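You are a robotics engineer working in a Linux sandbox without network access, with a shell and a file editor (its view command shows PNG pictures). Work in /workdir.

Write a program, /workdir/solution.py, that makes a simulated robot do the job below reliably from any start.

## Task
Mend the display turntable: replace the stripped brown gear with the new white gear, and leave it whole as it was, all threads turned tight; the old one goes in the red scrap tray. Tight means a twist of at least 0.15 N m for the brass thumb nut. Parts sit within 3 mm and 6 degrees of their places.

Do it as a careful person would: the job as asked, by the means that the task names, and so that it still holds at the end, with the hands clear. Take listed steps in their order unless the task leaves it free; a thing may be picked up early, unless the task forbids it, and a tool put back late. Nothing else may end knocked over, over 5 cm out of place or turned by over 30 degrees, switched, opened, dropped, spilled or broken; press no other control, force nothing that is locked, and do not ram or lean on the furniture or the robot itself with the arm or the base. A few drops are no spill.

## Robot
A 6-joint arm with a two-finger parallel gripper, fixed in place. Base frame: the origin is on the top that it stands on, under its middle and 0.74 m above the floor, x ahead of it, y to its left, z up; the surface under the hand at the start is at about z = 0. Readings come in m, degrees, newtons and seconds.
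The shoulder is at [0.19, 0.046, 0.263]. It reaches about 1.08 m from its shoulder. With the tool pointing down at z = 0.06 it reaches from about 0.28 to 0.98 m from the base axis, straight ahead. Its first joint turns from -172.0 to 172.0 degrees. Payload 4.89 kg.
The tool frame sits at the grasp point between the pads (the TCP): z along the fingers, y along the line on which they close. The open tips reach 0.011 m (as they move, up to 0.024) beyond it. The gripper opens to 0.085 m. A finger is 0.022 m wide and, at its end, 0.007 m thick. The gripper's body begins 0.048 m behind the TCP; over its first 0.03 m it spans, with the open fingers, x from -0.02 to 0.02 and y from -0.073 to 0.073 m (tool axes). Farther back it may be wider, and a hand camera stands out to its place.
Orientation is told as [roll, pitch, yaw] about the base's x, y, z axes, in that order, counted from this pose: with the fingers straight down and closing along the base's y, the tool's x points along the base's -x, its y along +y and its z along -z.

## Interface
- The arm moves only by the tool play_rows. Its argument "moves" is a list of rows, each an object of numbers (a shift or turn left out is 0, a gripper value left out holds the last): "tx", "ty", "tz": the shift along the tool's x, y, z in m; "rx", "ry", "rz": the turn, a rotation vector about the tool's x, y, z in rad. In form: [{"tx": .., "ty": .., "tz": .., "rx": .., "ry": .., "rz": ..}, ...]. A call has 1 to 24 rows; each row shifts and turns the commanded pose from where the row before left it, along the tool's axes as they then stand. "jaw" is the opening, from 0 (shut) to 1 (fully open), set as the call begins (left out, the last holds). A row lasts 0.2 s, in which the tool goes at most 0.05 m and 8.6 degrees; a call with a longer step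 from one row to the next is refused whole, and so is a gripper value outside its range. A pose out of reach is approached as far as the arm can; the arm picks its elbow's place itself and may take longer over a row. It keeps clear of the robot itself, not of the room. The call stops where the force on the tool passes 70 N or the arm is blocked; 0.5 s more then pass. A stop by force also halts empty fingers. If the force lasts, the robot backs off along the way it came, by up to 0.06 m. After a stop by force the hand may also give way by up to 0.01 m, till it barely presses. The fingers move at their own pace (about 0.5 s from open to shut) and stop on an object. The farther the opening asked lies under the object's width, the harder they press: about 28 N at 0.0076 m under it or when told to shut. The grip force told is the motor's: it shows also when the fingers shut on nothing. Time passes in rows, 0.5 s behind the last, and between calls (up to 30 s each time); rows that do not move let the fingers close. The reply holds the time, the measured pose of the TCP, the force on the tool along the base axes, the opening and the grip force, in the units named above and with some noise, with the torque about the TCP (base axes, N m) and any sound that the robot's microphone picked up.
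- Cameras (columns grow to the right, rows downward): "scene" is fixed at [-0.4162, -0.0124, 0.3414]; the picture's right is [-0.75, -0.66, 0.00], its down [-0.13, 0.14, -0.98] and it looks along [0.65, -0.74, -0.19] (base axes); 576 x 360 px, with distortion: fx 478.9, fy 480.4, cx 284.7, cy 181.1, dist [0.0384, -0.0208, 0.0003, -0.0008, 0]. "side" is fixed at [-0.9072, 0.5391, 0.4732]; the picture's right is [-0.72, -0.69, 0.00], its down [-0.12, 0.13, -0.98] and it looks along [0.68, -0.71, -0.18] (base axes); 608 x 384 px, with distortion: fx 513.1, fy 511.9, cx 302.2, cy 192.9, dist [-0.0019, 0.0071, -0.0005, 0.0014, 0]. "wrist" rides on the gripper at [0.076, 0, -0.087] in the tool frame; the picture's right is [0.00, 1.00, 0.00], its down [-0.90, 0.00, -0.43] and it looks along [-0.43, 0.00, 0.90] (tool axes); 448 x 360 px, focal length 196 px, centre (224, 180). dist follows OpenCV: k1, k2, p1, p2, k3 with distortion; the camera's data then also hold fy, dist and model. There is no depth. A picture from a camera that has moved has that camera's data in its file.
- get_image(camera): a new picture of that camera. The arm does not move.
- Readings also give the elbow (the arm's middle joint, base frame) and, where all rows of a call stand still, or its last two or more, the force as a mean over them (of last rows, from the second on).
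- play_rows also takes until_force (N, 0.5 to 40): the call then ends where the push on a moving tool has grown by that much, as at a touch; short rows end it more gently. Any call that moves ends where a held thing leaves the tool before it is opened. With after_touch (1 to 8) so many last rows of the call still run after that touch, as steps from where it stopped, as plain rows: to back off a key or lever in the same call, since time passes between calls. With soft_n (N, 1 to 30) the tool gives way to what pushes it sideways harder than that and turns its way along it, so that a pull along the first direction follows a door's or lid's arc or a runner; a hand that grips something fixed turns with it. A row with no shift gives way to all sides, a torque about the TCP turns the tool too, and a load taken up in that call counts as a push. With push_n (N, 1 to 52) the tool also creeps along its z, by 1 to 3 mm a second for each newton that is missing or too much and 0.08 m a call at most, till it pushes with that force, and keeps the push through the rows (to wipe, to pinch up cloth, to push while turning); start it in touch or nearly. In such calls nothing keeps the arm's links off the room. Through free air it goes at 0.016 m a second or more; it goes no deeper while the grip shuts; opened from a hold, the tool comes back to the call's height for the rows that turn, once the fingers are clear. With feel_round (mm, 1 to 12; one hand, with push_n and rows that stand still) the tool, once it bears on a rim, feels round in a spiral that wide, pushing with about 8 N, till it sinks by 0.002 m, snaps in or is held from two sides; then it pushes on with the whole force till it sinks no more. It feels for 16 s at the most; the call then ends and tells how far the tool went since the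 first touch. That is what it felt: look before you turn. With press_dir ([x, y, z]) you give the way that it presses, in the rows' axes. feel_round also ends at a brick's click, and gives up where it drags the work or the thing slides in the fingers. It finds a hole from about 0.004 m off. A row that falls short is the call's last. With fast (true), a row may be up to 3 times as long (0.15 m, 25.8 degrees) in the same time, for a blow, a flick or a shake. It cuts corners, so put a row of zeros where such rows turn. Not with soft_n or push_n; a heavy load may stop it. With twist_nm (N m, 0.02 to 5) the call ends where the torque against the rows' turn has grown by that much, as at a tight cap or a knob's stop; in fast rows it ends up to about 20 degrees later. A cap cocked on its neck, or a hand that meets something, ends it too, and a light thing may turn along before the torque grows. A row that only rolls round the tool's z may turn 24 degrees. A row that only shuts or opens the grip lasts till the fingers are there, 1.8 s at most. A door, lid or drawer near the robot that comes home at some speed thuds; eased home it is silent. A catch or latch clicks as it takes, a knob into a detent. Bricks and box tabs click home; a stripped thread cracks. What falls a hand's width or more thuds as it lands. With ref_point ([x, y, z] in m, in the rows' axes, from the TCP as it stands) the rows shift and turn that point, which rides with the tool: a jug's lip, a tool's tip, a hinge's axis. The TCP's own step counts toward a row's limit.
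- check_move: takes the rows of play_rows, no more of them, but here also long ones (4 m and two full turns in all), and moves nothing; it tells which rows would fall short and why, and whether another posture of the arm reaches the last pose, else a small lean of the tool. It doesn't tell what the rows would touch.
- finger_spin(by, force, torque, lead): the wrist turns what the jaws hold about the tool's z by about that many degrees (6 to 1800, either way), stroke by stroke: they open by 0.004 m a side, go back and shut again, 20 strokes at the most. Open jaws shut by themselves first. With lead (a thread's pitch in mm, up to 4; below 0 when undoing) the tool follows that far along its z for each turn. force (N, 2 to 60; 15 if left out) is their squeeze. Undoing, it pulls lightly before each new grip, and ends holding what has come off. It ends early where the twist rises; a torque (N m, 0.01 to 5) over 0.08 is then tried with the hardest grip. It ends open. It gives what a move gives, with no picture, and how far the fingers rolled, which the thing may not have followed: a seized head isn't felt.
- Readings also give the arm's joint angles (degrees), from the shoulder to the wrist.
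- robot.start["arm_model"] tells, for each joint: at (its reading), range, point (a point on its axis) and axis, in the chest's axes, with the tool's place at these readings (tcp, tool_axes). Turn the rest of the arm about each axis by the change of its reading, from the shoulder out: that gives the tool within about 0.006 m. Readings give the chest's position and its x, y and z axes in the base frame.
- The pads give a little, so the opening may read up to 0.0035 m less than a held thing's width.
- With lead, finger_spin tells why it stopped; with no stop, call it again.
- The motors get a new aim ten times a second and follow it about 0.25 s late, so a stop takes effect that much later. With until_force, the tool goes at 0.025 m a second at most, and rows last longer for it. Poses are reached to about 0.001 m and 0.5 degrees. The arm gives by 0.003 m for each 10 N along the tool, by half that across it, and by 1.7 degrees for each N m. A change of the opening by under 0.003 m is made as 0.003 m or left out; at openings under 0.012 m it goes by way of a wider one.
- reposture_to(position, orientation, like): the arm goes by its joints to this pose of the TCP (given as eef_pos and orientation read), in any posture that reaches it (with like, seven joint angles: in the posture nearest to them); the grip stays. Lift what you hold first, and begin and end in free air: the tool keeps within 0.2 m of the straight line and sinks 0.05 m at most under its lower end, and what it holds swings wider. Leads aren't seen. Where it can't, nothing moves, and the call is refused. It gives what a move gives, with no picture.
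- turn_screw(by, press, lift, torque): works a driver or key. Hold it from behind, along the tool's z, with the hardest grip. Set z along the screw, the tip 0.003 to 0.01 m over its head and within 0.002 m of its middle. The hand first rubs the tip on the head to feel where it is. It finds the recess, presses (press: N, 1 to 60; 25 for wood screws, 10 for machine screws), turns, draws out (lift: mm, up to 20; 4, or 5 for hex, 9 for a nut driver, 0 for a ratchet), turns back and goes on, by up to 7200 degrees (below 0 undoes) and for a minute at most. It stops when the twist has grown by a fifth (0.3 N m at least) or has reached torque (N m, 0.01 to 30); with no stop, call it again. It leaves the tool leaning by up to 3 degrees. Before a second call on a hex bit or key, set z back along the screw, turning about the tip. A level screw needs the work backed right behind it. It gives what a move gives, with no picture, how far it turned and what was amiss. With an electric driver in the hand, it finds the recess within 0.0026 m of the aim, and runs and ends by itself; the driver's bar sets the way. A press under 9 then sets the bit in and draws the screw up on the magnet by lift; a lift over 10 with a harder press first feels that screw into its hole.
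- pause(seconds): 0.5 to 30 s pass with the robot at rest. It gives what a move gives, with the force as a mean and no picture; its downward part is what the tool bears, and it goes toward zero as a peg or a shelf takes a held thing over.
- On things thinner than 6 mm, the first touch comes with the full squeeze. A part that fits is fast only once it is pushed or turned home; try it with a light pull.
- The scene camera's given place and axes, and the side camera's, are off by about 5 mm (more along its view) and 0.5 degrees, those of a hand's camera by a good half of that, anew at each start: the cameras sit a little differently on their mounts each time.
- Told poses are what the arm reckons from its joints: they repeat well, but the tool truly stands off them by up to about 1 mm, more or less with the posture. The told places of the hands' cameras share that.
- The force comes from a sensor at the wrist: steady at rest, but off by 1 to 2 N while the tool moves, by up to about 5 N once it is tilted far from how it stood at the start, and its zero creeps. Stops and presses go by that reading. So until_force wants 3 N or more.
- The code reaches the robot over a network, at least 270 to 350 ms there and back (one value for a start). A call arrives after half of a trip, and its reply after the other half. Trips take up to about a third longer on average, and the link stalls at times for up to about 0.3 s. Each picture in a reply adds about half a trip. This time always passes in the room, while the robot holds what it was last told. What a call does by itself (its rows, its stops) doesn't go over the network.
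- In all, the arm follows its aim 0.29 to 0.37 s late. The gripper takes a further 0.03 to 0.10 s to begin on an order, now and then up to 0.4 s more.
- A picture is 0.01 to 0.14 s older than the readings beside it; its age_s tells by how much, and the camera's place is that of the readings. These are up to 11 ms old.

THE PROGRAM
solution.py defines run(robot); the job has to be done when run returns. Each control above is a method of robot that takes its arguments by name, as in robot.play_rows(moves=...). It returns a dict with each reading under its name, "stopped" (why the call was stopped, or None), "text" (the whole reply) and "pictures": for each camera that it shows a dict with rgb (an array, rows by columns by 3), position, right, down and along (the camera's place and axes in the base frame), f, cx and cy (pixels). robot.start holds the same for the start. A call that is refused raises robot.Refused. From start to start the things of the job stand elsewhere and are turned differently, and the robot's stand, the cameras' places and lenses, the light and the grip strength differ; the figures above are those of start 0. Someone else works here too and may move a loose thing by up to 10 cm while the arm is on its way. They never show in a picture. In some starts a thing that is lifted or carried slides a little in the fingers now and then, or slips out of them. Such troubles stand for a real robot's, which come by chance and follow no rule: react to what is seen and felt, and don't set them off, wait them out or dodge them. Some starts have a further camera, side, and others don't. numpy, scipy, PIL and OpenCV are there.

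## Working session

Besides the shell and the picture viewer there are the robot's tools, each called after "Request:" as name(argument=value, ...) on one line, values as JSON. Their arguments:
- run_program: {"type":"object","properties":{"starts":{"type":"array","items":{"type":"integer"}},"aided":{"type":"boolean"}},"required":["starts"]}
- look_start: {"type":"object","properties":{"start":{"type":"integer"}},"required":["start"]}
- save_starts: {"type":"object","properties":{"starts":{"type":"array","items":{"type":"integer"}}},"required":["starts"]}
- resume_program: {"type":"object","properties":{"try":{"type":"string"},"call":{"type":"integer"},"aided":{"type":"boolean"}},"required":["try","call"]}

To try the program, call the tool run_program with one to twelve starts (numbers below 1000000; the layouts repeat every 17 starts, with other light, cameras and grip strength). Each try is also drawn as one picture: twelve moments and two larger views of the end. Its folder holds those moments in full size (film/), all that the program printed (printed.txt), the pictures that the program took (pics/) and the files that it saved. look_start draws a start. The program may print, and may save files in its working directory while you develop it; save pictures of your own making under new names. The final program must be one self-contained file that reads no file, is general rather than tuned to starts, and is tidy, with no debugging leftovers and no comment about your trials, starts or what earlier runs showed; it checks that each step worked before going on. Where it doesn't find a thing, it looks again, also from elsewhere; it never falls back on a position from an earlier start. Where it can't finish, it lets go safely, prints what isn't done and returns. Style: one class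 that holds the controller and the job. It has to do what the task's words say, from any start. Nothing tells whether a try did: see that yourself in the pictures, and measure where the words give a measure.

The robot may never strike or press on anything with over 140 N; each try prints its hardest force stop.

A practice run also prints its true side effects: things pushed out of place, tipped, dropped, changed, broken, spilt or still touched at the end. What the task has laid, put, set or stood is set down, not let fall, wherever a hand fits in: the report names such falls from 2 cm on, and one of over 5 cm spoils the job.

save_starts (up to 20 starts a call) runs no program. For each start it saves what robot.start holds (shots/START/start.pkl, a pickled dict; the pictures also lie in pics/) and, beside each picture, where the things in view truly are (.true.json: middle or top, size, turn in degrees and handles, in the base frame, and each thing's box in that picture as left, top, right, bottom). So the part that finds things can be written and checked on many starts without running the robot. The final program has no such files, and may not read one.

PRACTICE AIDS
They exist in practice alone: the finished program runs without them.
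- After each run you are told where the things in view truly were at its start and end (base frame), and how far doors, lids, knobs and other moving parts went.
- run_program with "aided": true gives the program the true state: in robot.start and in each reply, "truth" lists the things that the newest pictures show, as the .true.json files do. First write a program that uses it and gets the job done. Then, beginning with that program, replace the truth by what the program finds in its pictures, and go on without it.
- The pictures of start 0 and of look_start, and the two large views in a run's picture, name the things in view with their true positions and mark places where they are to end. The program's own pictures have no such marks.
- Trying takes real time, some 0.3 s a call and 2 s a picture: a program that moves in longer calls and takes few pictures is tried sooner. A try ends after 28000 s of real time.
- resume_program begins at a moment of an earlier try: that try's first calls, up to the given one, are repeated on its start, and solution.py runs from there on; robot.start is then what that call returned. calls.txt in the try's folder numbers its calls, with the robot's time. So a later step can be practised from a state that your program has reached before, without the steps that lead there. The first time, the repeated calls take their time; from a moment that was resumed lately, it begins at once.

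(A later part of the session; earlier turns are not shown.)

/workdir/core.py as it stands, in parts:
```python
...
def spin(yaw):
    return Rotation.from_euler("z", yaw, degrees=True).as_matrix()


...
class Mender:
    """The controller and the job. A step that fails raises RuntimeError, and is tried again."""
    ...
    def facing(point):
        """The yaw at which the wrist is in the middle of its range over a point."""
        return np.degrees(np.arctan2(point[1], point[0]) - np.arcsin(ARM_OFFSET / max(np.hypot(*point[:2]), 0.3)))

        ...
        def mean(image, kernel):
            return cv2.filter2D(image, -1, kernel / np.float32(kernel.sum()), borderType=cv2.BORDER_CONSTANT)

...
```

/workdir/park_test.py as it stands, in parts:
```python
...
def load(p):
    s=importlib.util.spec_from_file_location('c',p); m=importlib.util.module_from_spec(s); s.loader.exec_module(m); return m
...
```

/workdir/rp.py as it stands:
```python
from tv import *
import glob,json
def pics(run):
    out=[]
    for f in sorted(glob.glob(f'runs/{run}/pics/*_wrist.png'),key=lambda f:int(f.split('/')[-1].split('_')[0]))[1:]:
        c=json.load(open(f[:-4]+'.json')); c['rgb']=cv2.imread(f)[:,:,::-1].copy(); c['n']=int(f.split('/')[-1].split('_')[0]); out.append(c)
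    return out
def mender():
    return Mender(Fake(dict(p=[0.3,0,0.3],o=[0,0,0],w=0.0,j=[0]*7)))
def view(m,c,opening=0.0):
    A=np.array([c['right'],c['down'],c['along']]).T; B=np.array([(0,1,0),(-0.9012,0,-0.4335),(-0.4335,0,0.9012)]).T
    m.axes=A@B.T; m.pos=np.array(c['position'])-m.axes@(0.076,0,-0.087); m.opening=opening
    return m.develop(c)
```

```bash
cd /workdir && sed -n 830,1210p core.py
```

```text
        self.jaws(0.085)
        for z, turn, ahead in ((0.25, -90, 0.03), (0.145, -90, 0.01), (0.145, 0, 0.05), (0.145, 90, 0.03)):
            yaw = self.facing(guess) + turn
            self.move((*place((*self.base[:3], yaw), (ahead, 0, 0))[:2], z), yaw)
            close.append(self.look())
            self.base, share = self.fit(self.solids("turntable"), self.base, views[-1:] + close, calibrate=True)
            if share < 0.65:
                raise RuntimeError("the views of the turntable do not agree")
        for name in ("white gear", "scrap tray"):
            for view in views:
                if (pose := self.recognise(view, name)) is not None:
                    self.loose[name] = pose

    # ---- handling parts ----

    def astray(self, name, pose):
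        """Notes that a part is neither held nor known to be in its seat, and where it last was."""
        self.held, self.loose[name] = None, pose
        self.fitted = [other for other in self.fitted if other != name]

    def in_hand(self):
        """The pose of the held part."""
        grip, yaw = PARTS[self.held].grip, self.reply["orientation"][2]
        return np.append(self.pos - spin(yaw) @ (grip[0], 0, grip[1]), yaw)

    def seat(self, name):
        """The pose of a part in its seat."""
        x, z = PARTS[name].seat
        return np.append(place(self.base, (x, 0, z)), self.unwrap(self.base[3], self.base))

    def over_seat(self, name):
        """The TCP's place with a part held in its seat, and the yaw for that."""
        seat, (x, z) = self.seat(name), PARTS[name].grip
        return place(seat, (x, 0, z)), seat[3]

    def hover(self, name):
        """Goes over a part's seat and measures the turntable's pose from there."""
        for _ in range(3):
            self.travel(*self.over_seat(name))
            pose, share = self.fit(self.solids("turntable"), self.base, [self.past_held(self.look())])
            if share < 0.6:
                self.base = self.refind_turntable()
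                continue
            moved, self.base = apart(pose, self.base), pose
            if moved < 0.003:
                return
        raise RuntimeError("the turntable could not be measured")

    def refind_turntable(self):
        """The pose of the turntable after it was shifted."""
        for view in map(self.past_held, self.lookouts(self.base)):
            starts = [self.base] + [np.array([*spot[:3], self.base[3] + turn])
                                    for spot, _ in self.spots(view, "turntable") for turn in (-12, 0, 12)]
            pose, share = self.fit_turntable(starts, view)
            if share > 0.65:
                return pose
        raise RuntimeError("the turntable was not found")

    def grasp(self, name, point, yaw, lean=UPRIGHT, width=None):
        """Goes down round a part and shuts the fingers on it."""
        width = width or PARTS[name].width
        self.move((*self.overhead(point)[:2], self.aim[2]), yaw, lean, jaw=(width + 0.012) / 0.085)
        blocked = self.move(point + 0.02 * UP, step=0.005, until_force=8)
        if blocked or self.feel(point[2], 5, 0.004):
            if self.pos[2] > point[2] + (0.003 if name == "bridge" else 0.007):   # the bridge is thin
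                raise RuntimeError(f"the fingers met something over the {name}")
            self.level(self.aim[2] + 0.0015)
        if self.jaws(0) or abs(self.opening - width) > 0.0035:
            raise RuntimeError(f"the fingers missed the {name}")

    def let_go(self):
        self.held = None
        self.jaws(self.opening + 0.012)

    def pick_up(self, name):
        """Finds a loose part and lifts it."""
        part = PARTS[name]
        self.jaws(part.width + 0.012)

        def yaw_over(pose):
            if name == "bridge":
                return self.unwrap(pose[3], pose)
            return self.roomy_yaw(name, place(pose, (0, 0, part.grip[1])), self.unwrap(self.base[3], pose))

        pose = self.find(name, CARRY, yaw_over)
        for _ in range(3):
            guess, yaw = pose, yaw_over(pose)
            pose = self.inspect(name, guess, CARRY if name == "bridge" else 0.1, yaw)
            if pose is None or apart(pose, guess) < 0.01:
                break
        if pose is None:
            raise RuntimeError(f"the {name} is not where it was")
        self.loose[name] = pose
        self.grasp(name, place(pose, (part.grip[0], 0, part.grip[1])), yaw_over(pose) if name == "bridge" else yaw)
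        self.held = name
        self.rise()

    def lay_down(self, spot, yaw, lean, floor=0.0):
        """Sets the held part down gently with its middle on a spot."""
        name, grip = self.held, PARTS[self.held].grip
        point = place((*spot[:2], floor, yaw), (grip[0], 0, grip[1]))
        self.move(point + 0.035 * UP, yaw, lean)
        if not self.feel(floor + 0.012, step=0.003) or self.pos[2] > point[2] + 0.016:
            self.bare[apart(self.cells(), spot) < 0.03] = 0
            raise RuntimeError(f"no bare ground under the {name}")
        self.loose[name] = np.array([*spot[:2], floor, yaw])
        self.let_go()
        self.level(self.aim[2] + 0.04, must=False)

    def park(self, slant=0, site=None):
        spot, yaw = site or self.free_spot(self.held, slant)
        self.travel(spot, yaw, lean=toward(yaw, slant))
        self.lay_down(spot, yaw, self.lean)

    def find_tray(self):
        return self.find("scrap tray", 0.22, lambda pose: self.facing(pose) + 90)

    def scrap(self):
        """Sets the held gear down in the scrap tray; a far tray is come at from its near side, leaning if need be."""
        tray = self.find_tray()[:3]
        heading = self.facing(tray)
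        yaw, outward = self.roomy_yaw(self.held, tray + 0.04 * UP, heading + 90), spin(heading)[:, 0]
        self.travel(self.overhead(tray), yaw)
        for shift, angle in ((0, 0), (0.015, 0), *[(0.022, angle) for angle in range(0, 36, 7)]):
            spot, lean = tray - (shift + 0.03 * np.sin(np.radians(angle))) * outward, toward(heading, -angle)
            if self.reaches([spot + 0.09 * UP, spot + 0.025 * UP], yaw, lean):
                self.lay_down(spot, yaw, lean, TRAY_FLOOR)
                self.move(self.overhead(tray), lean=UPRIGHT)
                return
        raise RuntimeError("the scrap tray is out of reach")

    def put_away(self, slant=0, site=None):
        return self.scrap() if self.held == "brown gear" else self.park(slant, site)

    def grips(self, name, foot, axes):
        """The ways to take a part as it lies: TCP, yaw, lean, width, and the slant that best sets it upright."""
        part, liked, solid = PARTS[name], self.seat(name)[3], belly(name)
        tilt, heading = np.degrees([np.arccos(np.clip(axes[2, 2], -1, 1)), np.arctan2(axes[1, 2], axes[0, 2])])
        if tilt < 35:
            lengthwise = self.unwrap(np.degrees(np.arctan2(axes[1, 0], axes[0, 0])), foot)
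            yaws, shifts = (self.yaws(foot, liked), [0]) if part.blob.r else ([lengthwise], (0, -0.03, 0.03))
            for yaw, shift in product(yaws, shifts):
                yield foot + axes @ (part.grip[0] + shift, 0, part.grip[1]), yaw, toward(heading, tilt), part.width, 0
        elif part.size < SMALL:
            z, facing = (solid.z0 + solid.z1) / 2, self.facing(foot)
            yaws = [facing + np.clip(wrap(heading + 180 - facing), -166, 166)] if tilt < 165 else self.yaws(foot, liked)
            for back, yaw in product((BACK, 15, 0), yaws):
                slant, lean = min(SLANT, tilt - back), toward(yaw, -back)
                # The pads take the part so that their corners clear the table before and after the turn.
                rises = [z * np.cos(np.radians(t)) - lowest(name, attitude(0, toward(0, t)))
                         for t in (tilt, tilt - back - slant)]
                cos, sin = np.cos(np.radians([-back, slant])), np.sin(np.radians([-back, slant]))
                spare = rises - 0.011 * np.abs(sin) + (-0.0015, 0.001)
                deep, aside = np.linalg.lstsq(np.c_[cos, sin], spare, rcond=0.1)[0]
                point = foot + z * axes[:, 2] + attitude(yaw, lean) @ DOWN @ (-aside, 0, deep - tip(2 * solid.r))
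                yield point, yaw, lean, 2 * solid.r, slant

    def seize(self, name, foot, axes):
        """Grasps a fallen part; gives the slant of the tool at which to set it down."""
        def cost(grip):
            repeats = sum(apart(grip[0], point) < 0.006 and abs(wrap(2 * (grip[1] - yaw))) < 50
                          for point, yaw in self.tried)
            return round((self.crowding(name, *grip[:4]) + 0.1 * repeats - np.linalg.norm(grip[2]) / 1000) / 0.01)

        for point, yaw, lean, width, slant in sorted(self.grips(name, foot, axes), key=cost):
            if self.reaches([self.overhead(point), point + 0.03 * UP, point], yaw, lean):
                self.tried.append((point, yaw))
                self.travel(self.overhead(point), yaw, lean=lean)
                self.grasp(name, point, yaw, lean, width)
                self.held = name
                if self.feel(point[2] + 0.03, 10, 0.005):
                    raise RuntimeError(f"the {name} is caught")
                self.tried = []
                return slant
        raise RuntimeError(f"the {name} lies out of reach")

    def retrieve(self, name):
        """Finds a part that is astray and stands it upright on the open table, unless it is back on its pin."""
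        part = PARTS[name]
        for _ in range(6):
            foot, axes = self.trace(name)
            pose = np.append(foot, np.degrees(np.arctan2(axes[1, 0], axes[0, 0])))
            self.loose[name], upright = pose, axes[2, 2] > 0.99
            if upright and apart(foot, self.seat(name)) < 0.004:
                del self.loose[name]
                return self.fitted.append(name)
            gaps = self.gaps(name, place(pose, np.outer(part.spine, (1, 0, 0))))
            clear = self.room(foot) > part.size + 0.02 and min(gaps, default=1) > 0.005
            if upright and clear and foot[2] < 0.003 and name != "brown gear":
                pose[2] = 0
                if self.reaches([foot + 0.025 * UP], self.facing(foot)):
                    return
            self.put_away(self.seize(name, foot, axes))
            if name == "brown gear":
                return
        raise RuntimeError(f"the {name} does not come to stand upright and clear")

    def offer(self, name, depth):
        """Lowers the held part on to its pins until its bottom is at most depth over its seat."""
        part = PARTS[name]
        self.hover(name)
        point, yaw = self.over_seat(name)
        self.move((*point[:2], CARRY), yaw)
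        if self.feel(min(CARRY - 0.005, part.entry + part.grip[1] + 0.012), 6, 0.005):
            raise RuntimeError(f"the {name} met something over its pins")
        for _ in range(3):
            self.feel(point[2] - 0.002)
            if self.pos[2] < point[2] + depth:
                return point[2]
            self.play([{}] * 2, push_n=8, feel_round=3)
            self.take_measured_as_aim()
            self.level(self.aim[2] + 0.001)
        raise RuntimeError(f"the {name} does not go on")

    def press_home(self, name, firmly):
        """Presses on a fitted part with the finger tips, which also tells whether it is down in its seat."""
        (opening, face), seat = PARTS[name].face, PARTS[name].seat[1]
        self.level(max(self.aim[2], seat + face + tip(opening) + 0.012))
        self.jaws(opening)
        home = seat + face + tip(self.opening)
        self.move((*self.over_seat(name)[0][:2], self.aim[2]))
        touched = self.feel(home - 0.006, 5)
        if touched and firmly:
            self.feel(home - 0.03, 40, 0.0015)
        if not touched or self.pos[2] > home + 0.0015:
            raise RuntimeError(f"the {name} is not down in its seat")
        self.level(CARRY)

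    # ---- the thumb nuts ----

    def roll(self, centre, by, rate, opening, **how):
        """Sets the jaws, and then turns the tool about its axis at a centre; gives whether the twist stopped it."""
        axes = spin(self.yaw) @ DOWN
        count = int(np.ceil(abs(by) / rate))
        rows = [{}, {}] + self.rows(self.aim, self.aim_axes, centre, axes, 1)
        stopped = self.play(rows + [{"rz": float(-np.radians(by) / count)}] * count, jaw=opening / 0.085, **how)
        self.aim, self.aim_axes, self.yaw = centre, spin(self.yaw + by) @ DOWN, self.yaw + by
        if stopped:
            self.take_measured_as_aim()
            if "torque" not in stopped:
                raise RuntimeError(f"the hand was stopped at the nut: {stopped}")
        return bool(stopped)

    @staticmethod
    def stroke(name):
        """Half the angle of a stroke; the bridge's tab stands close to the far nut."""
        return 30 if name == "far nut" else 60

    def unscrew(self, name, point, yaw):
        """Undoes a nut stroke by stroke, until a light pull lifts it."""
        half, width = self.stroke(name), PARTS[name].width
        for turns in np.arange(1, 9 * 180 / half) * half / 180:
            self.roll(point + turns * PITCH * UP, yaw + half - self.yaw, 15, 0)
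            if not self.feel(self.pos[2] + 0.01, 5):
                return
            self.roll(point + turns * PITCH * UP, yaw - half - self.yaw, 20, width + 0.01)
        raise RuntimeError(f"the {name} does not come off")

    def screw_tight(self, name, point, yaw):
        """Runs a nut down stroke by stroke; once it is snug, turns it in small steps until it bears the twist."""
        half, width = self.stroke(name), PARTS[name].width
        top, turned, snug = self.pos[2] - 0.0005, 0.0, False
        while turned < 9 * 360:
            centre = np.array([*point[:2], max(top - PITCH * (turned + half) / 360, point[2])])
            start, slack = self.yaw, self.reply["moment"][2]
            if not snug:
                snug = self.roll(centre, yaw - half - start, 8, 0, twist_nm=0.08)
            else:
                while snug and self.yaw > yaw - half:
                    self.roll(centre, -4, 2, 0)
                    twist = self.reply["moment"][2] - slack
                    if twist >= TIGHT:
                        print(f"The {name} bears a twist of {twist:.2f} N m.")
                        return
                    snug = twist > 0.05 or start - self.yaw < 30
            turned += start - self.yaw
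            self.roll(centre, yaw + half - self.yaw, 20, width + 0.01)
        raise RuntimeError(f"the {name} does not get tight")

    # ---- the job ----

    def take_off(self, name):
        if name not in self.fitted:
            return
        part = PARTS[name]
        site = self.free_spot(name) if part.size >= SMALL else None   # in the hand it would hide the spot
        self.hover(name)
        point, yaw = self.over_seat(name)
        try:
            self.grasp(name, point, yaw)
        except RuntimeError:
            self.astray(name, self.seat(name))
            raise
        if "nut" in name:
            self.unscrew(name, point, yaw)
        self.held = name
        clear = part.entry + part.grip[1] + 0.006
        if all(self.feel(clear, force, 0.003) for force in ((15, 20, 28) if name == "cap" else (8,))):
            raise RuntimeError(f"the {name} is stuck")
        if self.reply["wrist_force"][2] < -8:
            self.level(point[2], step=0.002)
            raise RuntimeError(f"the turntable came up with the {name}")
        self.fitted.remove(name)
        self.level(CARRY)
        self.put_away(site=site)

    def put_on(self, name):
        self.take_off(name)
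        self.pick_up(name)
        seat = self.offer(name, 0.012 if name == "white gear" else 0.009 if "nut" in name else 0.006)
        if name == "white gear":
            for turn in (3, 6, 9, 12, -3, -6, -9, -12):
                if self.pos[2] < seat + 0.004:
                    break
                self.move(self.aim + 0.0015 * UP, self.over_seat(name)[1] + turn, trust=0)
                self.feel(seat - 0.002)
        elif "nut" not in name:
            self.feel(seat - 0.02, 25 if name == "cap" else 8, 0.001)
        firmly = name == "cap" and "snap" not in self.reply["text"]
        self.held = None
        del self.loose[name]
        self.fitted.append(name)
        if "nut" in name:
            self.screw_tight(name, *self.over_seat(name))
        self.let_go()
        self.press_home(name, firmly)

    def check_scrap(self, name):
        """Makes sure that the tray stands round the place where the old gear was set down."""
        if apart(self.find_tray(), self.loose[name]) > 0.05:
            raise RuntimeError(f"the {name} is not in the scrap tray")

    def clear_hand(self):
        """Lets go of what is fast, lays down what is loose, and rises."""
        if not self.held or self.held in self.fitted:
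            self.let_go()
        if self.aim[2] < CARRY - 0.01 and self.feel(CARRY, 12, 0.005, lean=UPRIGHT, must=False):
            self.let_go()
            self.feel(CARRY, 20, 0.005, must=False)
        if self.held:
            self.park()

    def attempt(self, step, *names):
        """Does a step. After a mishap it sets things straight and tries again; gives whether it got done."""
        for tries in range(5):
            try:
                if tries:
                    self.clear_hand()
                    for name in filter(self.loose.__contains__, names):
                        self.retrieve(name)
                step(*names)
                return True
            except (RuntimeError, self.robot.Refused) as trouble:
                print(f"Trouble: {trouble}.")
        return False

    def run(self):
        steps = [("find the turntable", self.survey)]
        steps += [(f"take the {name} off", self.take_off, name) for name in self.fitted[::-1]]
        steps += [(f"put the {name} on", self.put_on, name) for name in ["white gear"] + self.fitted[1:]]
        steps += [("see that the brown gear is in the scrap tray", self.check_scrap, "brown gear")]
        while steps and self.attempt(*steps[0][1:]):
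            steps.pop(0)
        self.attempt(self.withdraw)
        print("Not done: " + "; ".join(step[0] for step in steps) + "." if steps else "The turntable is mended.")

    def withdraw(self):
        self.clear_hand()
        self.level(0.25, must=False)


def run(robot):
    Mender(robot).run()
```

```bash
cd /workdir && for s in 66 190 176 191; do echo == $s; head -1 runs/036_start$s/reach.txt; grep '^A' runs/036_start$s/reach.txt | cut -d'|' -f1 | awk '{printf "%s%s", $0, (NR%4?" ":"\n")}'; done; cat exp6.py
```

```text
== 66
mid [ 0.25846679 -0.41278652] -57.94720924333535 [-81.4, -6.2, 0.0, 106.9, 100.4, 90.0, -0.4]
A 0.36 0.02 (-76, [0.09, -0.35], -108)  A 0.36 0.08 (-76, [0.09, -0.35], -108)  A 0.36 0.155 (-76, [0.09, -0.35], -108)  A 0.36 0.37 (-78, [0.07, -0.35], -110) 
A 0.42 0.02 (-84, [0.04, -0.42], -111)  A 0.42 0.08 (-86, [0.03, -0.42], -113)  A 0.42 0.155 (-84, [0.04, -0.42], -111)  A 0.42 0.37 (-82, [0.06, -0.42], -109) 
A 0.5 0.02 (-90, [0.0, -0.5], -112)  A 0.5 0.08 (-88, [0.02, -0.5], -110)  A 0.5 0.155 (-92, [-0.02, -0.5], -114)  A 0.5 0.37 (-94, [-0.03, -0.5], -116) 
A 0.58 0.02 (-98, [-0.08, -0.57], -117)  A 0.58 0.08 (-94, [-0.04, -0.58], -113)  A 0.58 0.155 (-90, [0.0, -0.58], -109)  A 0.58 0.37 (-96, [-0.06, -0.58], -115) 
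A 0.66 0.02 (-108, [-0.2, -0.63], -125)  A 0.66 0.08 (-100, [-0.11, -0.65], -117)  A 0.66 0.155 (-98, [-0.09, -0.65], -115)  A 0.66 0.37 (-94, [-0.05, -0.66], -111) 
A 0.74 0.02 None  A 0.74 0.08 None  A 0.74 0.155 (-106, [-0.2, -0.71], -121)  A 0.74 0.37 (-100, [-0.13, -0.73], -115) 
A 0.82 0.02 None  A 0.82 0.08 None  A 0.82 0.155 None  A 0.82 0.37 None 
A 0.9 0.02 None  A 0.9 0.08 None  A 0.9 0.155 (-108, [-0.28, -0.86], -120)  A 0.9 0.37 (-58, [0.48, -0.76], -70) 
== 190
mid [ 0.18622113 -0.57036978] -71.9185575786952 [-90.9, 11.2, 0.0, 88.8, 100.0, 89.9, -0.4]
A 0.36 0.02 (-76, [0.09, -0.35], -108)  A 0.36 0.08 (-76, [0.09, -0.35], -108)  A 0.36 0.155 (-76, [0.09, -0.35], -108)  A 0.36 0.37 (-78, [0.07, -0.35], -110) 
A 0.42 0.02 (-82, [0.06, -0.42], -109)  A 0.42 0.08 (-86, [0.03, -0.42], -113)  A 0.42 0.155 (-84, [0.04, -0.42], -111)  A 0.42 0.37 (-82, [0.06, -0.42], -109) 
A 0.5 0.02 (-90, [0.0, -0.5], -112)  A 0.5 0.08 (-88, [0.02, -0.5], -110)  A 0.5 0.155 (-92, [-0.02, -0.5], -114)  A 0.5 0.37 (-94, [-0.03, -0.5], -116) 
A 0.58 0.02 (-98, [-0.08, -0.57], -117)  A 0.58 0.08 (-94, [-0.04, -0.58], -113)  A 0.58 0.155 (-90, [0.0, -0.58], -109)  A 0.58 0.37 (-96, [-0.06, -0.58], -115) 
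A 0.66 0.02 (-108, [-0.2, -0.63], -125)  A 0.66 0.08 (-100, [-0.11, -0.65], -117)  A 0.66 0.155 (-98, [-0.09, -0.65], -115)  A 0.66 0.37 (-94, [-0.05, -0.66], -111) 
A 0.74 0.02 None  A 0.74 0.08 None  A 0.74 0.155 (-106, [-0.2, -0.71], -121)  A 0.74 0.37 (-100, [-0.13, -0.73], -115) 
A 0.82 0.02 None  A 0.82 0.08 None  A 0.82 0.155 None  A 0.82 0.37 None 
A 0.9 0.02 None  A 0.9 0.08 None  A 0.9 0.155 (-108, [-0.28, -0.86], -120)  A 0.9 0.37 (-72, [0.28, -0.86], -84) 
== 176
mid [ 0.34230029 -0.37324835] -47.47654593819389 [-69.6, -5.0, 0.0, 106.0, 101.1, 90.0, -0.1]
A 0.36 0.02 (-76, [0.09, -0.35], -108)  A 0.36 0.08 (-76, [0.09, -0.35], -108)  A 0.36 0.155 (-76, [0.09, -0.35], -108)  A 0.36 0.37 (-78, [0.07, -0.35], -110) 
A 0.42 0.02 (-82, [0.06, -0.42], -109)  A 0.42 0.08 (-86, [0.03, -0.42], -113)  A 0.42 0.155 (-84, [0.04, -0.42], -111)  A 0.42 0.37 (-80, [0.07, -0.41], -107) 
A 0.5 0.02 (-90, [0.0, -0.5], -112)  A 0.5 0.08 (-88, [0.02, -0.5], -110)  A 0.5 0.155 (-92, [-0.02, -0.5], -114)  A 0.5 0.37 (-94, [-0.03, -0.5], -116) 
A 0.58 0.02 (-98, [-0.08, -0.57], -117)  A 0.58 0.08 (-94, [-0.04, -0.58], -113)  A 0.58 0.155 (-90, [0.0, -0.58], -109)  A 0.58 0.37 (-96, [-0.06, -0.58], -115) 
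A 0.66 0.02 (-108, [-0.2, -0.63], -125)  A 0.66 0.08 (-100, [-0.11, -0.65], -117)  A 0.66 0.155 (-98, [-0.09, -0.65], -115)  A 0.66 0.37 (-94, [-0.05, -0.66], -111) 
A 0.74 0.02 None  A 0.74 0.08 None  A 0.74 0.155 (-106, [-0.2, -0.71], -121)  A 0.74 0.37 (-100, [-0.13, -0.73], -115) 
A 0.82 0.02 None  A 0.82 0.08 None  A 0.82 0.155 None  A 0.82 0.37 None 
A 0.9 0.02 None  A 0.9 0.08 None  A 0.9 0.155 (-108, [-0.28, -0.86], -120)  A 0.9 0.37 (-47, [0.61, -0.66], -60) 
== 191
mid [0.5409987  0.25946176] 25.62227159126063 [14.3, 6.2, 0.0, 94.6, 100.6, 90.3, 7.4]
A 0.36 0.02 None  A 0.36 0.08 None  A 0.36 0.155 None  A 0.36 0.37 None 
A 0.42 0.02 None  A 0.42 0.08 None  A 0.42 0.155 None  A 0.42 0.37 None 
A 0.5 0.02 None  A 0.5 0.08 None  A 0.5 0.155 None  A 0.5 0.37 None 
A 0.58 0.02 None  A 0.58 0.08 None  A 0.58 0.155 None  A 0.58 0.37 None 
A 0.66 0.02 None  A 0.66 0.08 None  A 0.66 0.155 None  A 0.66 0.37 None 
A 0.74 0.02 None  A 0.74 0.08 None  A 0.74 0.155 None  A 0.74 0.37 None 
A 0.82 0.02 None  A 0.82 0.08 None  A 0.82 0.155 None  A 0.82 0.37 None 
A 0.9 0.02 None  A 0.9 0.08 None  A 0.9 0.155 None  A 0.9 0.37 (-39, [0.7, -0.57], -51) 

# ======== experiment: map the reach ========
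import re
def experiment(s):
    f=open('reach.txt','w'); side=np.sign(s.robot.start['pictures']['scene']['along'][1])
    scene=s.robot.start["pictures"]["scene"]
    mid=scene["position"]+np.array(scene["along"])*(0.15-scene["position"][2])/scene["along"][2]; mid=mid[:2]*min(1,0.6/np.linalg.norm(mid[:2]))
    s.jaws(0); s.level(LOOKOUT,must=False); s.travel(mid,s.facing(mid),LOOKOUT,must=False); a0=np.degrees(np.arctan2(mid[1],mid[0]))
    print('mid',mid,a0,s.reply['joint angles'],file=f)
    def check(poses):
        ps=[(s.aim,s.aim_axes)]+poses
        return s.robot.check_move(moves=[s.rows(*a,*b,1)[0] for a,b in zip(ps,ps[1:])])['text']
    for r in (0.36,0.42,0.5,0.58,0.66,0.74,0.82,0.9):
        for z in (0.02,0.08,0.155,0.37):
            az=np.r_[a0,np.linspace(-70,-114,23)] if a0<-30 else np.r_[a0,np.linspace(0,-66,23)]
            pts=[np.append(r*spin(a)[:2,0],z) for a in az]
            t=check([(p,spin(s.facing(p))@DOWN) for p in pts]); m=re.search(r'row (\d+)',t)
            k=int(m[1])-1 if m and 'short by' in t else None
            print('A',r,z,None if k is None else (round(az[k]),pts[k][:2].round(2).tolist(),round(s.facing(pts[k]))),'|',t[:260].replace('\n',' '),file=f,flush=True)
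    for az in (a0+15,a0-12):
      for r in (0.38,0.46,0.54,0.62,0.7,0.78,0.86):
        for dy in (0,45,-45,90,-90,135,-135):
            for ang in (55,-35):
                p=r*spin(az)[:2,0]; yaw=s.facing(p)+dy; R=attitude(yaw,toward(yaw,ang))@DOWN
                t=check([(np.append(p,CARRY),R),(np.append(p,0.02),R)])
                print('B',round(az),r,dy,ang,'short by' not in t,'|',t[:220].replace('\n',' '),file=f,flush=True)
Dev.run=experiment
```

```bash
cd /workdir && cat > t28.py <<'EOF'
import numpy as np, core
from core import *
rows=[]
for s in (66,190,176,191):
    for l in open(f'runs/036_start{s}/reach.txt'):
        if l.startswith('B'):
            t=l.split('|')[0].split(); rows.append((float(t[1]),float(t[2]),float(t[3]),float(t[4]),t[5]=='True',l.split('|')[1]))
print(len(rows), np.mean([r[4] for r in rows]))
def W(az,r,dy,ang,L):
    p=r*spin(az)[:2,0]; yaw=Mender.facing(p)+dy
    return p+L*np.sin(np.radians(ang))*spin(yaw)[:2,0]
ok=np.array([r[4] for r in rows])
for L in (0.2,0.25,0.3,0.35):
    w=np.array([W(*r[:4],L) for r in rows]); rr=np.hypot(*w.T); f=np.array([Mender.facing(x) for x in w])
    for near,far,post in ((0.36,0.86,-106),(0.33,0.9,-106),(0.38,0.9,-106),(0.3,0.95,-108)):
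        m=(rr>near)&(rr<far)&(f>post)
        print(L,near,far,post,'pass',m.sum(),'of which ok',(m&ok).sum(),'| ok total',ok.sum())
w=np.array([W(*r[:4],0.3) for r in rows]); rr=np.hypot(*w.T); f=np.array([Mender.facing(x) for x in w])
m=(rr>0.36)&(rr<0.86)&(f>-106)
for r,a,b,k in zip(rows,rr,f,m):
    if k and not r[4]: print(r[:4],round(a,2),round(b),r[5][:150])
EOF
python3 t28.py; cat dev.py; cat exp2.py; cat ed.py
```

```text
784 0.8176020408163265
0.2 0.36 0.86 -106 pass 594 of which ok 582 | ok total 641
0.2 0.33 0.9 -106 pass 639 of which ok 616 | ok total 641
0.2 0.38 0.9 -106 pass 602 of which ok 592 | ok total 641
0.2 0.3 0.95 -108 pass 682 of which ok 632 | ok total 641
0.25 0.36 0.86 -106 pass 562 of which ok 552 | ok total 641
0.25 0.33 0.9 -106 pass 597 of which ok 579 | ok total 641
0.25 0.38 0.9 -106 pass 572 of which ok 565 | ok total 641
0.25 0.3 0.95 -108 pass 652 of which ok 627 | ok total 641
0.3 0.36 0.86 -106 pass 540 of which ok 534 | ok total 641
0.3 0.33 0.9 -106 pass 561 of which ok 553 | ok total 641
0.3 0.38 0.9 -106 pass 547 of which ok 541 | ok total 641
0.3 0.3 0.95 -108 pass 633 of which ok 615 | ok total 641
0.35 0.36 0.86 -106 pass 492 of which ok 486 | ok total 641
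0.35 0.33 0.9 -106 pass 548 of which ok 542 | ok total 641
0.35 0.38 0.9 -106 pass 532 of which ok 526 | ok total 641
0.35 0.3 0.95 -108 pass 570 of which ok 560 | ok total 641
(-70.0, 0.38, 135.0, 55.0) 0.4 -62  would fall short: row 2 (row 2: the arm would meet the robot's body; short by 0.049 m and 0.0 degrees; no clear posture reaches the last pose from he
(-70.0, 0.46, 135.0, 55.0) 0.44 -64  would fall short: row 2 (row 2: the arm would meet the robot's body; short by 0.039 m and 0.0 degrees; no clear posture reaches the last pose from he
(-57.0, 0.38, 135.0, 55.0) 0.4 -49  would fall short: row 2 (row 2: the arm would meet the robot's body; short by 0.038 m and 0.0 degrees; no clear posture reaches the last pose from he
(-84.0, 0.38, 135.0, 55.0) 0.4 -76  would fall short: row 2 (row 2: the arm would meet the robot's body; short by 0.049 m and 0.0 degrees; no clear posture reaches the last pose from he
(-59.0, 0.38, 135.0, 55.0) 0.4 -51  would fall short: row 2 (row 2: the arm would meet the robot's body; short by 0.041 m and 0.0 degrees; no clear posture reaches the last pose from he
(-59.0, 0.46, 135.0, 55.0) 0.44 -53  would fall short: row 2 (row 2: the arm would meet the robot's body; short by 0.024 m and 0.0 degrees; no clear posture reaches the last pose from he


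# ======== dev wrapper ========
import json, traceback, inspect as _insp
class Dev(Mender):
    def __init__(s, robot):
        s.looks=[]; s.truth=[]; s.f=open('trace.txt','w'); s.depth=0; s.ncall=0
        super().__init__(robot)
    def say(s,*a):
        print('%7.1f'%s.reply['t'],' '*s.depth,*a,file=s.f,flush=True)
    def look(s):
        rep=s.robot.get_image(camera='wrist'); pic=rep['pictures']['wrist']; s.truth=rep.get('truth',[])
        tag='/'.join(f.function for f in _insp.stack()[1:5] if f.function not in('w','run'))
        s.looks.append(dict(tag=tag,t=s.reply['t'],p=s.reply['eef_pos'],o=s.reply['orientation'],w=s.opening,j=s.reply['joint angles'],truth=s.truth,held=s.held,fitted=list(s.fitted),step=getattr(s,'step',None),note=getattr(s,'note',None),
            mount=s.mount.tolist(),gain=None if s.gain is None else s.gain.tolist(),base=None if s.base is None else s.base.tolist(),loose={k:v.tolist() for k,v in s.loose.items()},
            cam={k:(np.asarray(v).tolist()) for k,v in pic.items() if k!='rgb'}))
        s.say('look #%d'%(len(s.looks)-1),tag)
        if s.held:
            ts=[t for t in s.truth if s.held.split()[-1] in t['name'] and (s.held.split()[0] in t['name'] or 'gear' not in s.held) and 'centre' in t]
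            if ts:
                t=min(ts,key=lambda t:np.linalg.norm(np.array(t['centre'])-s.pos)); h=s.in_hand()
                d=spin(h[3]).T@(np.array([*t['centre'][:2],t['foot_top_z'][0]])-h[:3]); s.say('   TRUE in hand',(d*1000).round(1),'tilt',t['tilt'],'yaw',round(wrap(t['yaw']-h[3])))
        return s.develop(pic)
    def play(s,rows,**how):
        try: return super().play(rows,**how)
        finally:
            r=s.reply; extra=[l for l in r['text'].split('\n') if l.split(':')[0] not in('t','eef_pos','orientation','wrist_force','moment','opening','grasp_force','joint angles','elbow','chest position','chest axes','truth','stopped') and not l.startswith(('joints allow','mean force'))]
            s.say('.',len(rows),{k:round(v,3) for k,v in how.items()},*r['eef_pos'],'|',*r['orientation'],'F',*r['wrist_force'],'Mz',r['moment'][2],'op',r['opening'],(r['stopped'] or '')[:200 if 'feel_round' in how else 60],str(extra)[:300] if extra else '')
    def fit(s,solids,pose,views,*a,**k):
        p,q=super().fit(solids,pose,views,*a,**k)
        s.say('fit',len(solids),(p*[1000,1000,1000,1]).round(1),'d',((p-pose)*[1000,1000,1000,1]).round(1),'q %.2f'%q,(s.mount*[1000,1000,1000,57,57,57]).round(2) if k.get('calibrate') else '')
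        return p,q
    def make_out(s,name,views,guess,*a):
        q,f,R=super().make_out(name,views,guess,*a)
        if f is None: s.say('make_out nothing'); return q,f,R
        tilt=np.degrees(np.arccos(R[2,2].clip(-1,1)))
        ts=[(t['centre'],t['tilt']) for t in s.truth if name.split()[-1] in t['name'] and 'centre' in t and apart(t['centre'],f)<0.04]
        s.say('make_out',name,len(guess),guess[0].round(3),a,'q %.2f'%q,f.round(4),'tilt %.0f'%tilt,'TRUE',ts)
        print('[%s q%.2f z%.0f tilt%.0f true%s]'%(name,q,f[2]*1000,tilt,[t[1] for t in ts]),end=' ')
        return q,f,R
def _wrap(name):
    def w(s,*a,**k):
        if name in('take_off','put_on') and s.depth==0: s.step=name+' '+a[0]
        s.say('>',name,*[x if isinstance(x,(str,bool)) else np.round(x,4) for x in a if isinstance(x,(str,np.ndarray,float,int))]); s.depth+=1
        try:
            r=getattr(Mender,name)(s,*a,**k)
            if r is not None and not isinstance(r,dict): s.say('=',[ (np.round(p,3),round(q,2)) for p,q in r] if name=='spots' else str([np.round(x,3).tolist() for x in r]) if isinstance(r,tuple) else np.round(r,4))
            return r
        except RuntimeError as e:
            if not getattr(e,'told',0): e.told=1; s.say('!!!',e); print('t=%.0f'%s.reply['t'],getattr(s,'step',''),end=' ')
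            raise
        finally: s.depth-=1
    setattr(Dev,name,w)
for _n in 'survey take_off put_on hover grasp pick_up lay_down parking_spot offer unscrew screw_tight find recognise recognise_whole_turntable spots scrap press_home refind_turntable free_spot clear_hand trace seize retrieve check_scrap'.split():
    if hasattr(Mender,_n): _wrap(_n)
def run(robot):
    m=Dev(robot)
    try: m.run(); print('finished t=%.0f'%m.reply['t'])
    except RuntimeError as e: print('ENDED',e)
    except Exception: print(traceback.format_exc()[-400:])
    finally:
        json.dump(m.looks,open('log.json','w')); cv2.imwrite('bare.png',m.bare*255)

# ======== experiment: recovery from falls ========
def _trial(s,name,mode,rng):
    s.step=name+' '+mode
    s.take_off(name); s.pick_up(name); yaw=s.unwrap(s.base[3],s.base)
    if mode=='beside':
        p,y=s.over_seat(name); s.travel(p+np.array([*rng.normal(0,0.015,2),0]),y)
    else:
        p,yaw=s.parking_spot(name,0); s.travel(p,yaw)
        if mode=='lean': s.move((*p,0.11),lean=toward(yaw,rng.uniform(35,55)),must=False)
    s.loose[name]=s.in_hand(); s.held=None; s.jaws(0.085); t0=s.reply['t']; print('\n'+name,mode,'t=%.0f'%t0,end=': ')
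    for tries in range(3):
        try:
            s.clear_hand(); s.retrieve(name); print('OK %.0fs'%(s.reply['t']-t0),end=''); return True
        except RuntimeError as e: print('<%s>'%e,end=' ')
    return False
def experiment(s):
    s.attempt(s.survey); rng=np.random.default_rng(int(abs(s.base[0])*1e5))
    for name,plan in (('cap',['lean','beside']),('white gear',['lean','lean']),('platter',['flat']),('near nut',['lean','lean','beside'])):
        for mode in plan:
            try:
                if not _trial(s,name,mode,rng): break
            except RuntimeError as e:
                print('\nTRIAL',name,e); s.attempt(s.clear_hand); break
        s.attempt(s.take_off,name)
Dev.run=experiment
class Ed:
    def __init__(s,f='core.py'): s.f=f; s.s=open(f).read()
    def rep(s,a,b,n=1):
        assert s.s.count(a)==n,(a,s.s.count(a)); s.s=s.s.replace(a,b)
    def method(s,name,text):
        """replace a whole method (with decorator)"""
        import re
        m=re.search(r'^(    @staticmethod\n)?    def %s\(.*?(?=^    @|^    def |^    # ----|^\ndef |\Z)'%name,s.s,re.S|re.M)
        assert m,name
        s.s=s.s[:m.start()]+(text.strip('\n')+'\n\n' if text.strip() else '')+s.s[m.end():]
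    def save(s): open(s.f,'w').write(s.s)
```

```bash
cd /workdir && cat t27.py; cat park_test.py
```

```text
from rp import *
P={c['n']:c for c in pics('035_start66')}; m=mender(); view(m,P[7])
m.base=np.array([0.2055,-0.51,0,-30]); m.fitted=['white gear','bridge']
for n in (7,9,12,14):
    v=view(m,P[n]); m.bare|=m.chart(v,'wood',3)&(apart(m.cells(),v['position'])<0.55)
m.fitted=["brown gear", "bridge", "far nut", "near nut", "platter", "cap"]
vs=[view(m,P[n],0.085) for n in (18,20,23,25)]; b=np.array([0.209,-0.512,0,-30.])
for k in range(4): b,q=m.fit(m.solids('turntable'),b,[view(m,P[14])]+vs[:k+1],calibrate=True)
m.fitted=['white gear','bridge']
m.loose={'platter':np.array([0.053,-0.626,0,-30]),'near nut':np.array([0.245,-0.339,0,0]),'cap':np.array([0.305,-0.37,0,0]),'scrap tray':np.array([0.27,-0.72,0,-4]),'brown gear':np.array([0.27,-0.72,0.004,0]),'far nut':np.array([0.064,-0.759,0,0])}
ims=[]
for ns,g in (((435,437,439),(0.041,-0.811)),((708,710,712),(0.057,-0.755))):
    vs=[view(m,P[n],0.085) for n in ns]; q,f,R=m.make_out('far nut',vs,[np.array([*g,0,0])],0.008,0.006,(45,90,180))
    print(ns,round(q,2),f.round(3),'tilt',np.degrees(np.arccos(R[2,2].clip(-1,1))))
    ims+=[crop(m,v,(*g,0.007),40,4) for v in vs]
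a=np.hstack(ims[:3]); b=np.hstack(ims[3:]); c=np.hstack([cv2.resize(P[n]['rgb'],(480,386)) for n in (547,676)])
cv2.imwrite('tmp/m.png',np.vstack([a,b,c])[:,:,::-1])
for yaw,ang in ((-133,55),(-133,-35),(-88,55),(-43,55),(2,55)):
    print(yaw,ang,'crowding',m.crowding('far nut',np.array([0.29,-0.415,0.022]),yaw,toward(yaw,ang)).round(3))
import pickle; pickle.dump((m.bare,m.base,m.loose,m.fitted),open('tmp/s66.pkl','wb'))
log=[]
def reaches(pts,yaw,lean): log.append((np.round(pts[0][:2],2).tolist(),round(yaw))); return False
m.reaches=reaches
try: m.parking_spot('far nut',55,np.zeros((0,2)))
except RuntimeError: print(log)
import json,glob,sys,importlib.util,numpy as np,cv2,time
def load(p):
    s=importlib.util.spec_from_file_location('c',p); m=importlib.util.module_from_spec(s); s.loader.exec_module(m); return m
mods=[load('tmp/core_old.py'),load('core.py')]
for d in sorted(glob.glob('runs/02[012]_start*')):
    L=json.load(open(d+'/log.json')); 
    e=[l for l in L if 'hover' in l['tag']][0]
    row=[]
    for c in mods:
        m=c.Mender.__new__(c.Mender); m.bare=np.uint8(cv2.imread(d+'/bare.png',0)>0); m.base=np.array(e['base']); m.fitted=[]
        m.loose={k:np.array(v) for k,v in e['loose'].items()}
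        n=[0]
        def reaches(pts,yaw,lean=None):
            n[0]+=1
            return all(c.Mender.facing(p)>-107.5-max(0,np.hypot(*p[:2])-0.52)*36 and 0.3<np.hypot(*p[:2])<0.92 for p in pts)
        m.reaches=reaches; out=[]
        for name in ['cap','platter','near nut','far nut','bridge']:
            n[0]=0; t=time.time()
            s,y=m.parking_spot(name,0); p=np.array([*s,0,y]); P=c.PARTS
            g=min(min(c.apart(c.place(p,(x,0,0)),c.place(q,(y_,0,0))) for x in P[name].spine for y_ in P[o].spine)-P[name].size-P[o].size for o,q in m.loose.items()) if m.loose else 1
            r=min(m.room(c.place(p,(x,0,0))) for x in P[name].spine)-P[name].size
            m.loose[name]=p; out.append((g,r,n[0],np.hypot(*s),time.time()-t,y-m.facing(p)))
        o=np.array(out); row.append('gap %3.0f room %3.0f n %2d r %.2f t %.1f dy %4.0f'%(o[:,0].min()*1000,o[:,1].min()*1000,o[:,2].max(),o[:,3].max(),o[:,4].max(),o[-1,5]))
    print(d[5:],' || '.join(row))
```

```bash
cd /workdir && cat > t29.py <<'EOF'
import json,glob,numpy as np
from core import *
res={}
for d in sorted(glob.glob('shots/*')):
    try: n=int(d.split('/')[1])
    except: continue
    for f in glob.glob(d+'/pics/*.true.json'):
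        t=json.load(open(f)); t=t if isinstance(t,list) else t.get('things',t.get('truth'))
        for x in t:
            if 'centre' in x and any(k in x['name'] for k in ('nut','white','tray','platter')):
                c=np.array(x['centre']); res.setdefault((n%17,x['name']),[]).append((Mender.facing(c),np.hypot(*c[:2])))
for l in range(17):
    print(l,'; '.join('%s %.0f %.2f'%(k[1][:14],min(a for a,b in v),max(b for a,b in v)) for k,v in sorted(res.items()) if k[0]==l))
EOF
python3 t29.py; cat exp5.py
```

```text
0 blue spares tr -74 0.50; brass thumb nu -96 0.68; new white gear -78 0.51; turntable plat -92 0.62; white spindle  -92 0.62
1 blue spares tr -69 0.50; brass thumb nu -86 0.71; new white gear -72 0.46; turntable plat -80 0.67; white spindle  -80 0.67
2 blue spares tr -71 0.50; brass thumb nu -85 0.82; new white gear -75 0.49; turntable plat -82 0.73; white spindle  -82 0.73
3 blue spares tr -74 0.48; brass thumb nu -94 0.70; new white gear -76 0.49; turntable plat -92 0.62; white spindle  -92 0.62
4 blue spares tr 16 0.49; brass thumb nu 1 0.76; new white gear 20 0.48; turntable plat 2 0.68; white spindle  2 0.68
5 blue spares tr -58 0.42; brass thumb nu -87 0.56; new white gear -62 0.37; red scrap tray -81 0.77; turntable plat -78 0.55; white spindle  -78 0.55
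6 blue spares tr -66 0.37; brass thumb nu -88 0.64; new white gear -64 0.35; red scrap tray -82 0.80; turntable plat -83 0.58; white spindle  -83 0.58
7 blue spares tr -71 0.50; brass thumb nu -93 0.69; new white gear -71 0.52; turntable plat -90 0.60; white spindle  -90 0.60
8 blue spares tr -75 0.47; brass thumb nu -80 0.85; new white gear -71 0.49; turntable plat -79 0.76; white spindle  -79 0.76
9 blue spares tr -70 0.41; brass thumb nu -84 0.69; new white gear -70 0.41; turntable plat -84 0.60; white spindle  -84 0.60
10 blue spares tr -78 0.44; brass thumb nu -98 0.67; new white gear -75 0.47; red scrap tray -80 0.92; turntable plat -95 0.58; white spindle  -95 0.58
11 blue spares tr -65 0.35; brass thumb nu -77 0.63; new white gear -66 0.37; turntable plat -76 0.55; white spindle  -76 0.55
12 blue spares tr -72 0.51; brass thumb nu -80 0.83; new white gear -75 0.48; turntable plat -79 0.74; white spindle  -79 0.74
13 blue spares tr 19 0.46; brass thumb nu -3 0.75; new white gear 23 0.50; turntable plat 0 0.67; white spindle  0 0.67
14 blue spares tr -72 0.55; brass thumb nu -90 0.73; new white gear -71 0.57; turntable plat -90 0.64; white spindle  -90 0.64
15 blue spares tr -65 0.36; brass thumb nu -96 0.61; new white gear -62 0.40; red scrap tray -84 0.77; turntable plat -89 0.54; white spindle  -89 0.54
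16 blue spares tr -69 0.38; brass thumb nu -80 0.67; new white gear -74 0.38; red scrap tray -79 0.85; turntable plat -77 0.59; white spindle  -77 0.59

# ======== experiment: parts at the edge of the reach ========
def experiment(s):
    s.attempt(s.survey)
    for n in ('cap','platter','near nut','far nut','bridge'): s.attempt(s.take_off,n)
    rng=np.random.default_rng(int(abs(s.base[0])*1e5))
    for name,how in (('bridge','pick'),('near nut','pick'),('platter','pick'),('cap','seize'),('bridge','seize')):
        s.step=name
        if not s.attempt(s.pick_up,name): break
        part=PARTS[name]; b=np.degrees(np.arctan2(s.base[1],s.base[0])); site=None
        for r in (0.955,0.945,0.935,0.92):
            for a in sorted(np.arange(-40,41,3),key=abs):
                spot=r*spin(b+a)[:2,0]; yaw=s.facing(spot)+rng.choice([0,45,-45,90])
                spine=spot+np.outer(part.spine,spin(yaw)[:2,0])
                if s.room(spine).min()>part.size+0.02 and min(s.gaps(name,spine))>0.03 and s.reaches([s.overhead(spot),(*spot,0.07),(*spot,0.015)],yaw):
                    site=spot,yaw; break
            if site: break
        if not site: print('no site',name); s.park(); continue
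        s.travel(s.overhead(spot),yaw); s.lay_down(spot,yaw,UPRIGHT); s.rise()
        t0=s.reply['t']; print('\n'+name,how,'r=%.3f t=%.0f'%(r,t0),end=': ')
        if how=='pick':
            s.loose[name][:2]*=1-0.09/r
            if not s.attempt(s.pick_up,name): break
            s.park()
        else:
            try: s.put_away(s.seize(name,*s.trace(name)))
            except RuntimeError as e: print('<%s>'%e); s.clear_hand(); continue
        print('OK %.0fs r=%.2f'%(s.reply['t']-t0,np.hypot(*s.loose[name][:2])),end='')
    s.attempt(s.withdraw)
Dev.run=experiment
```

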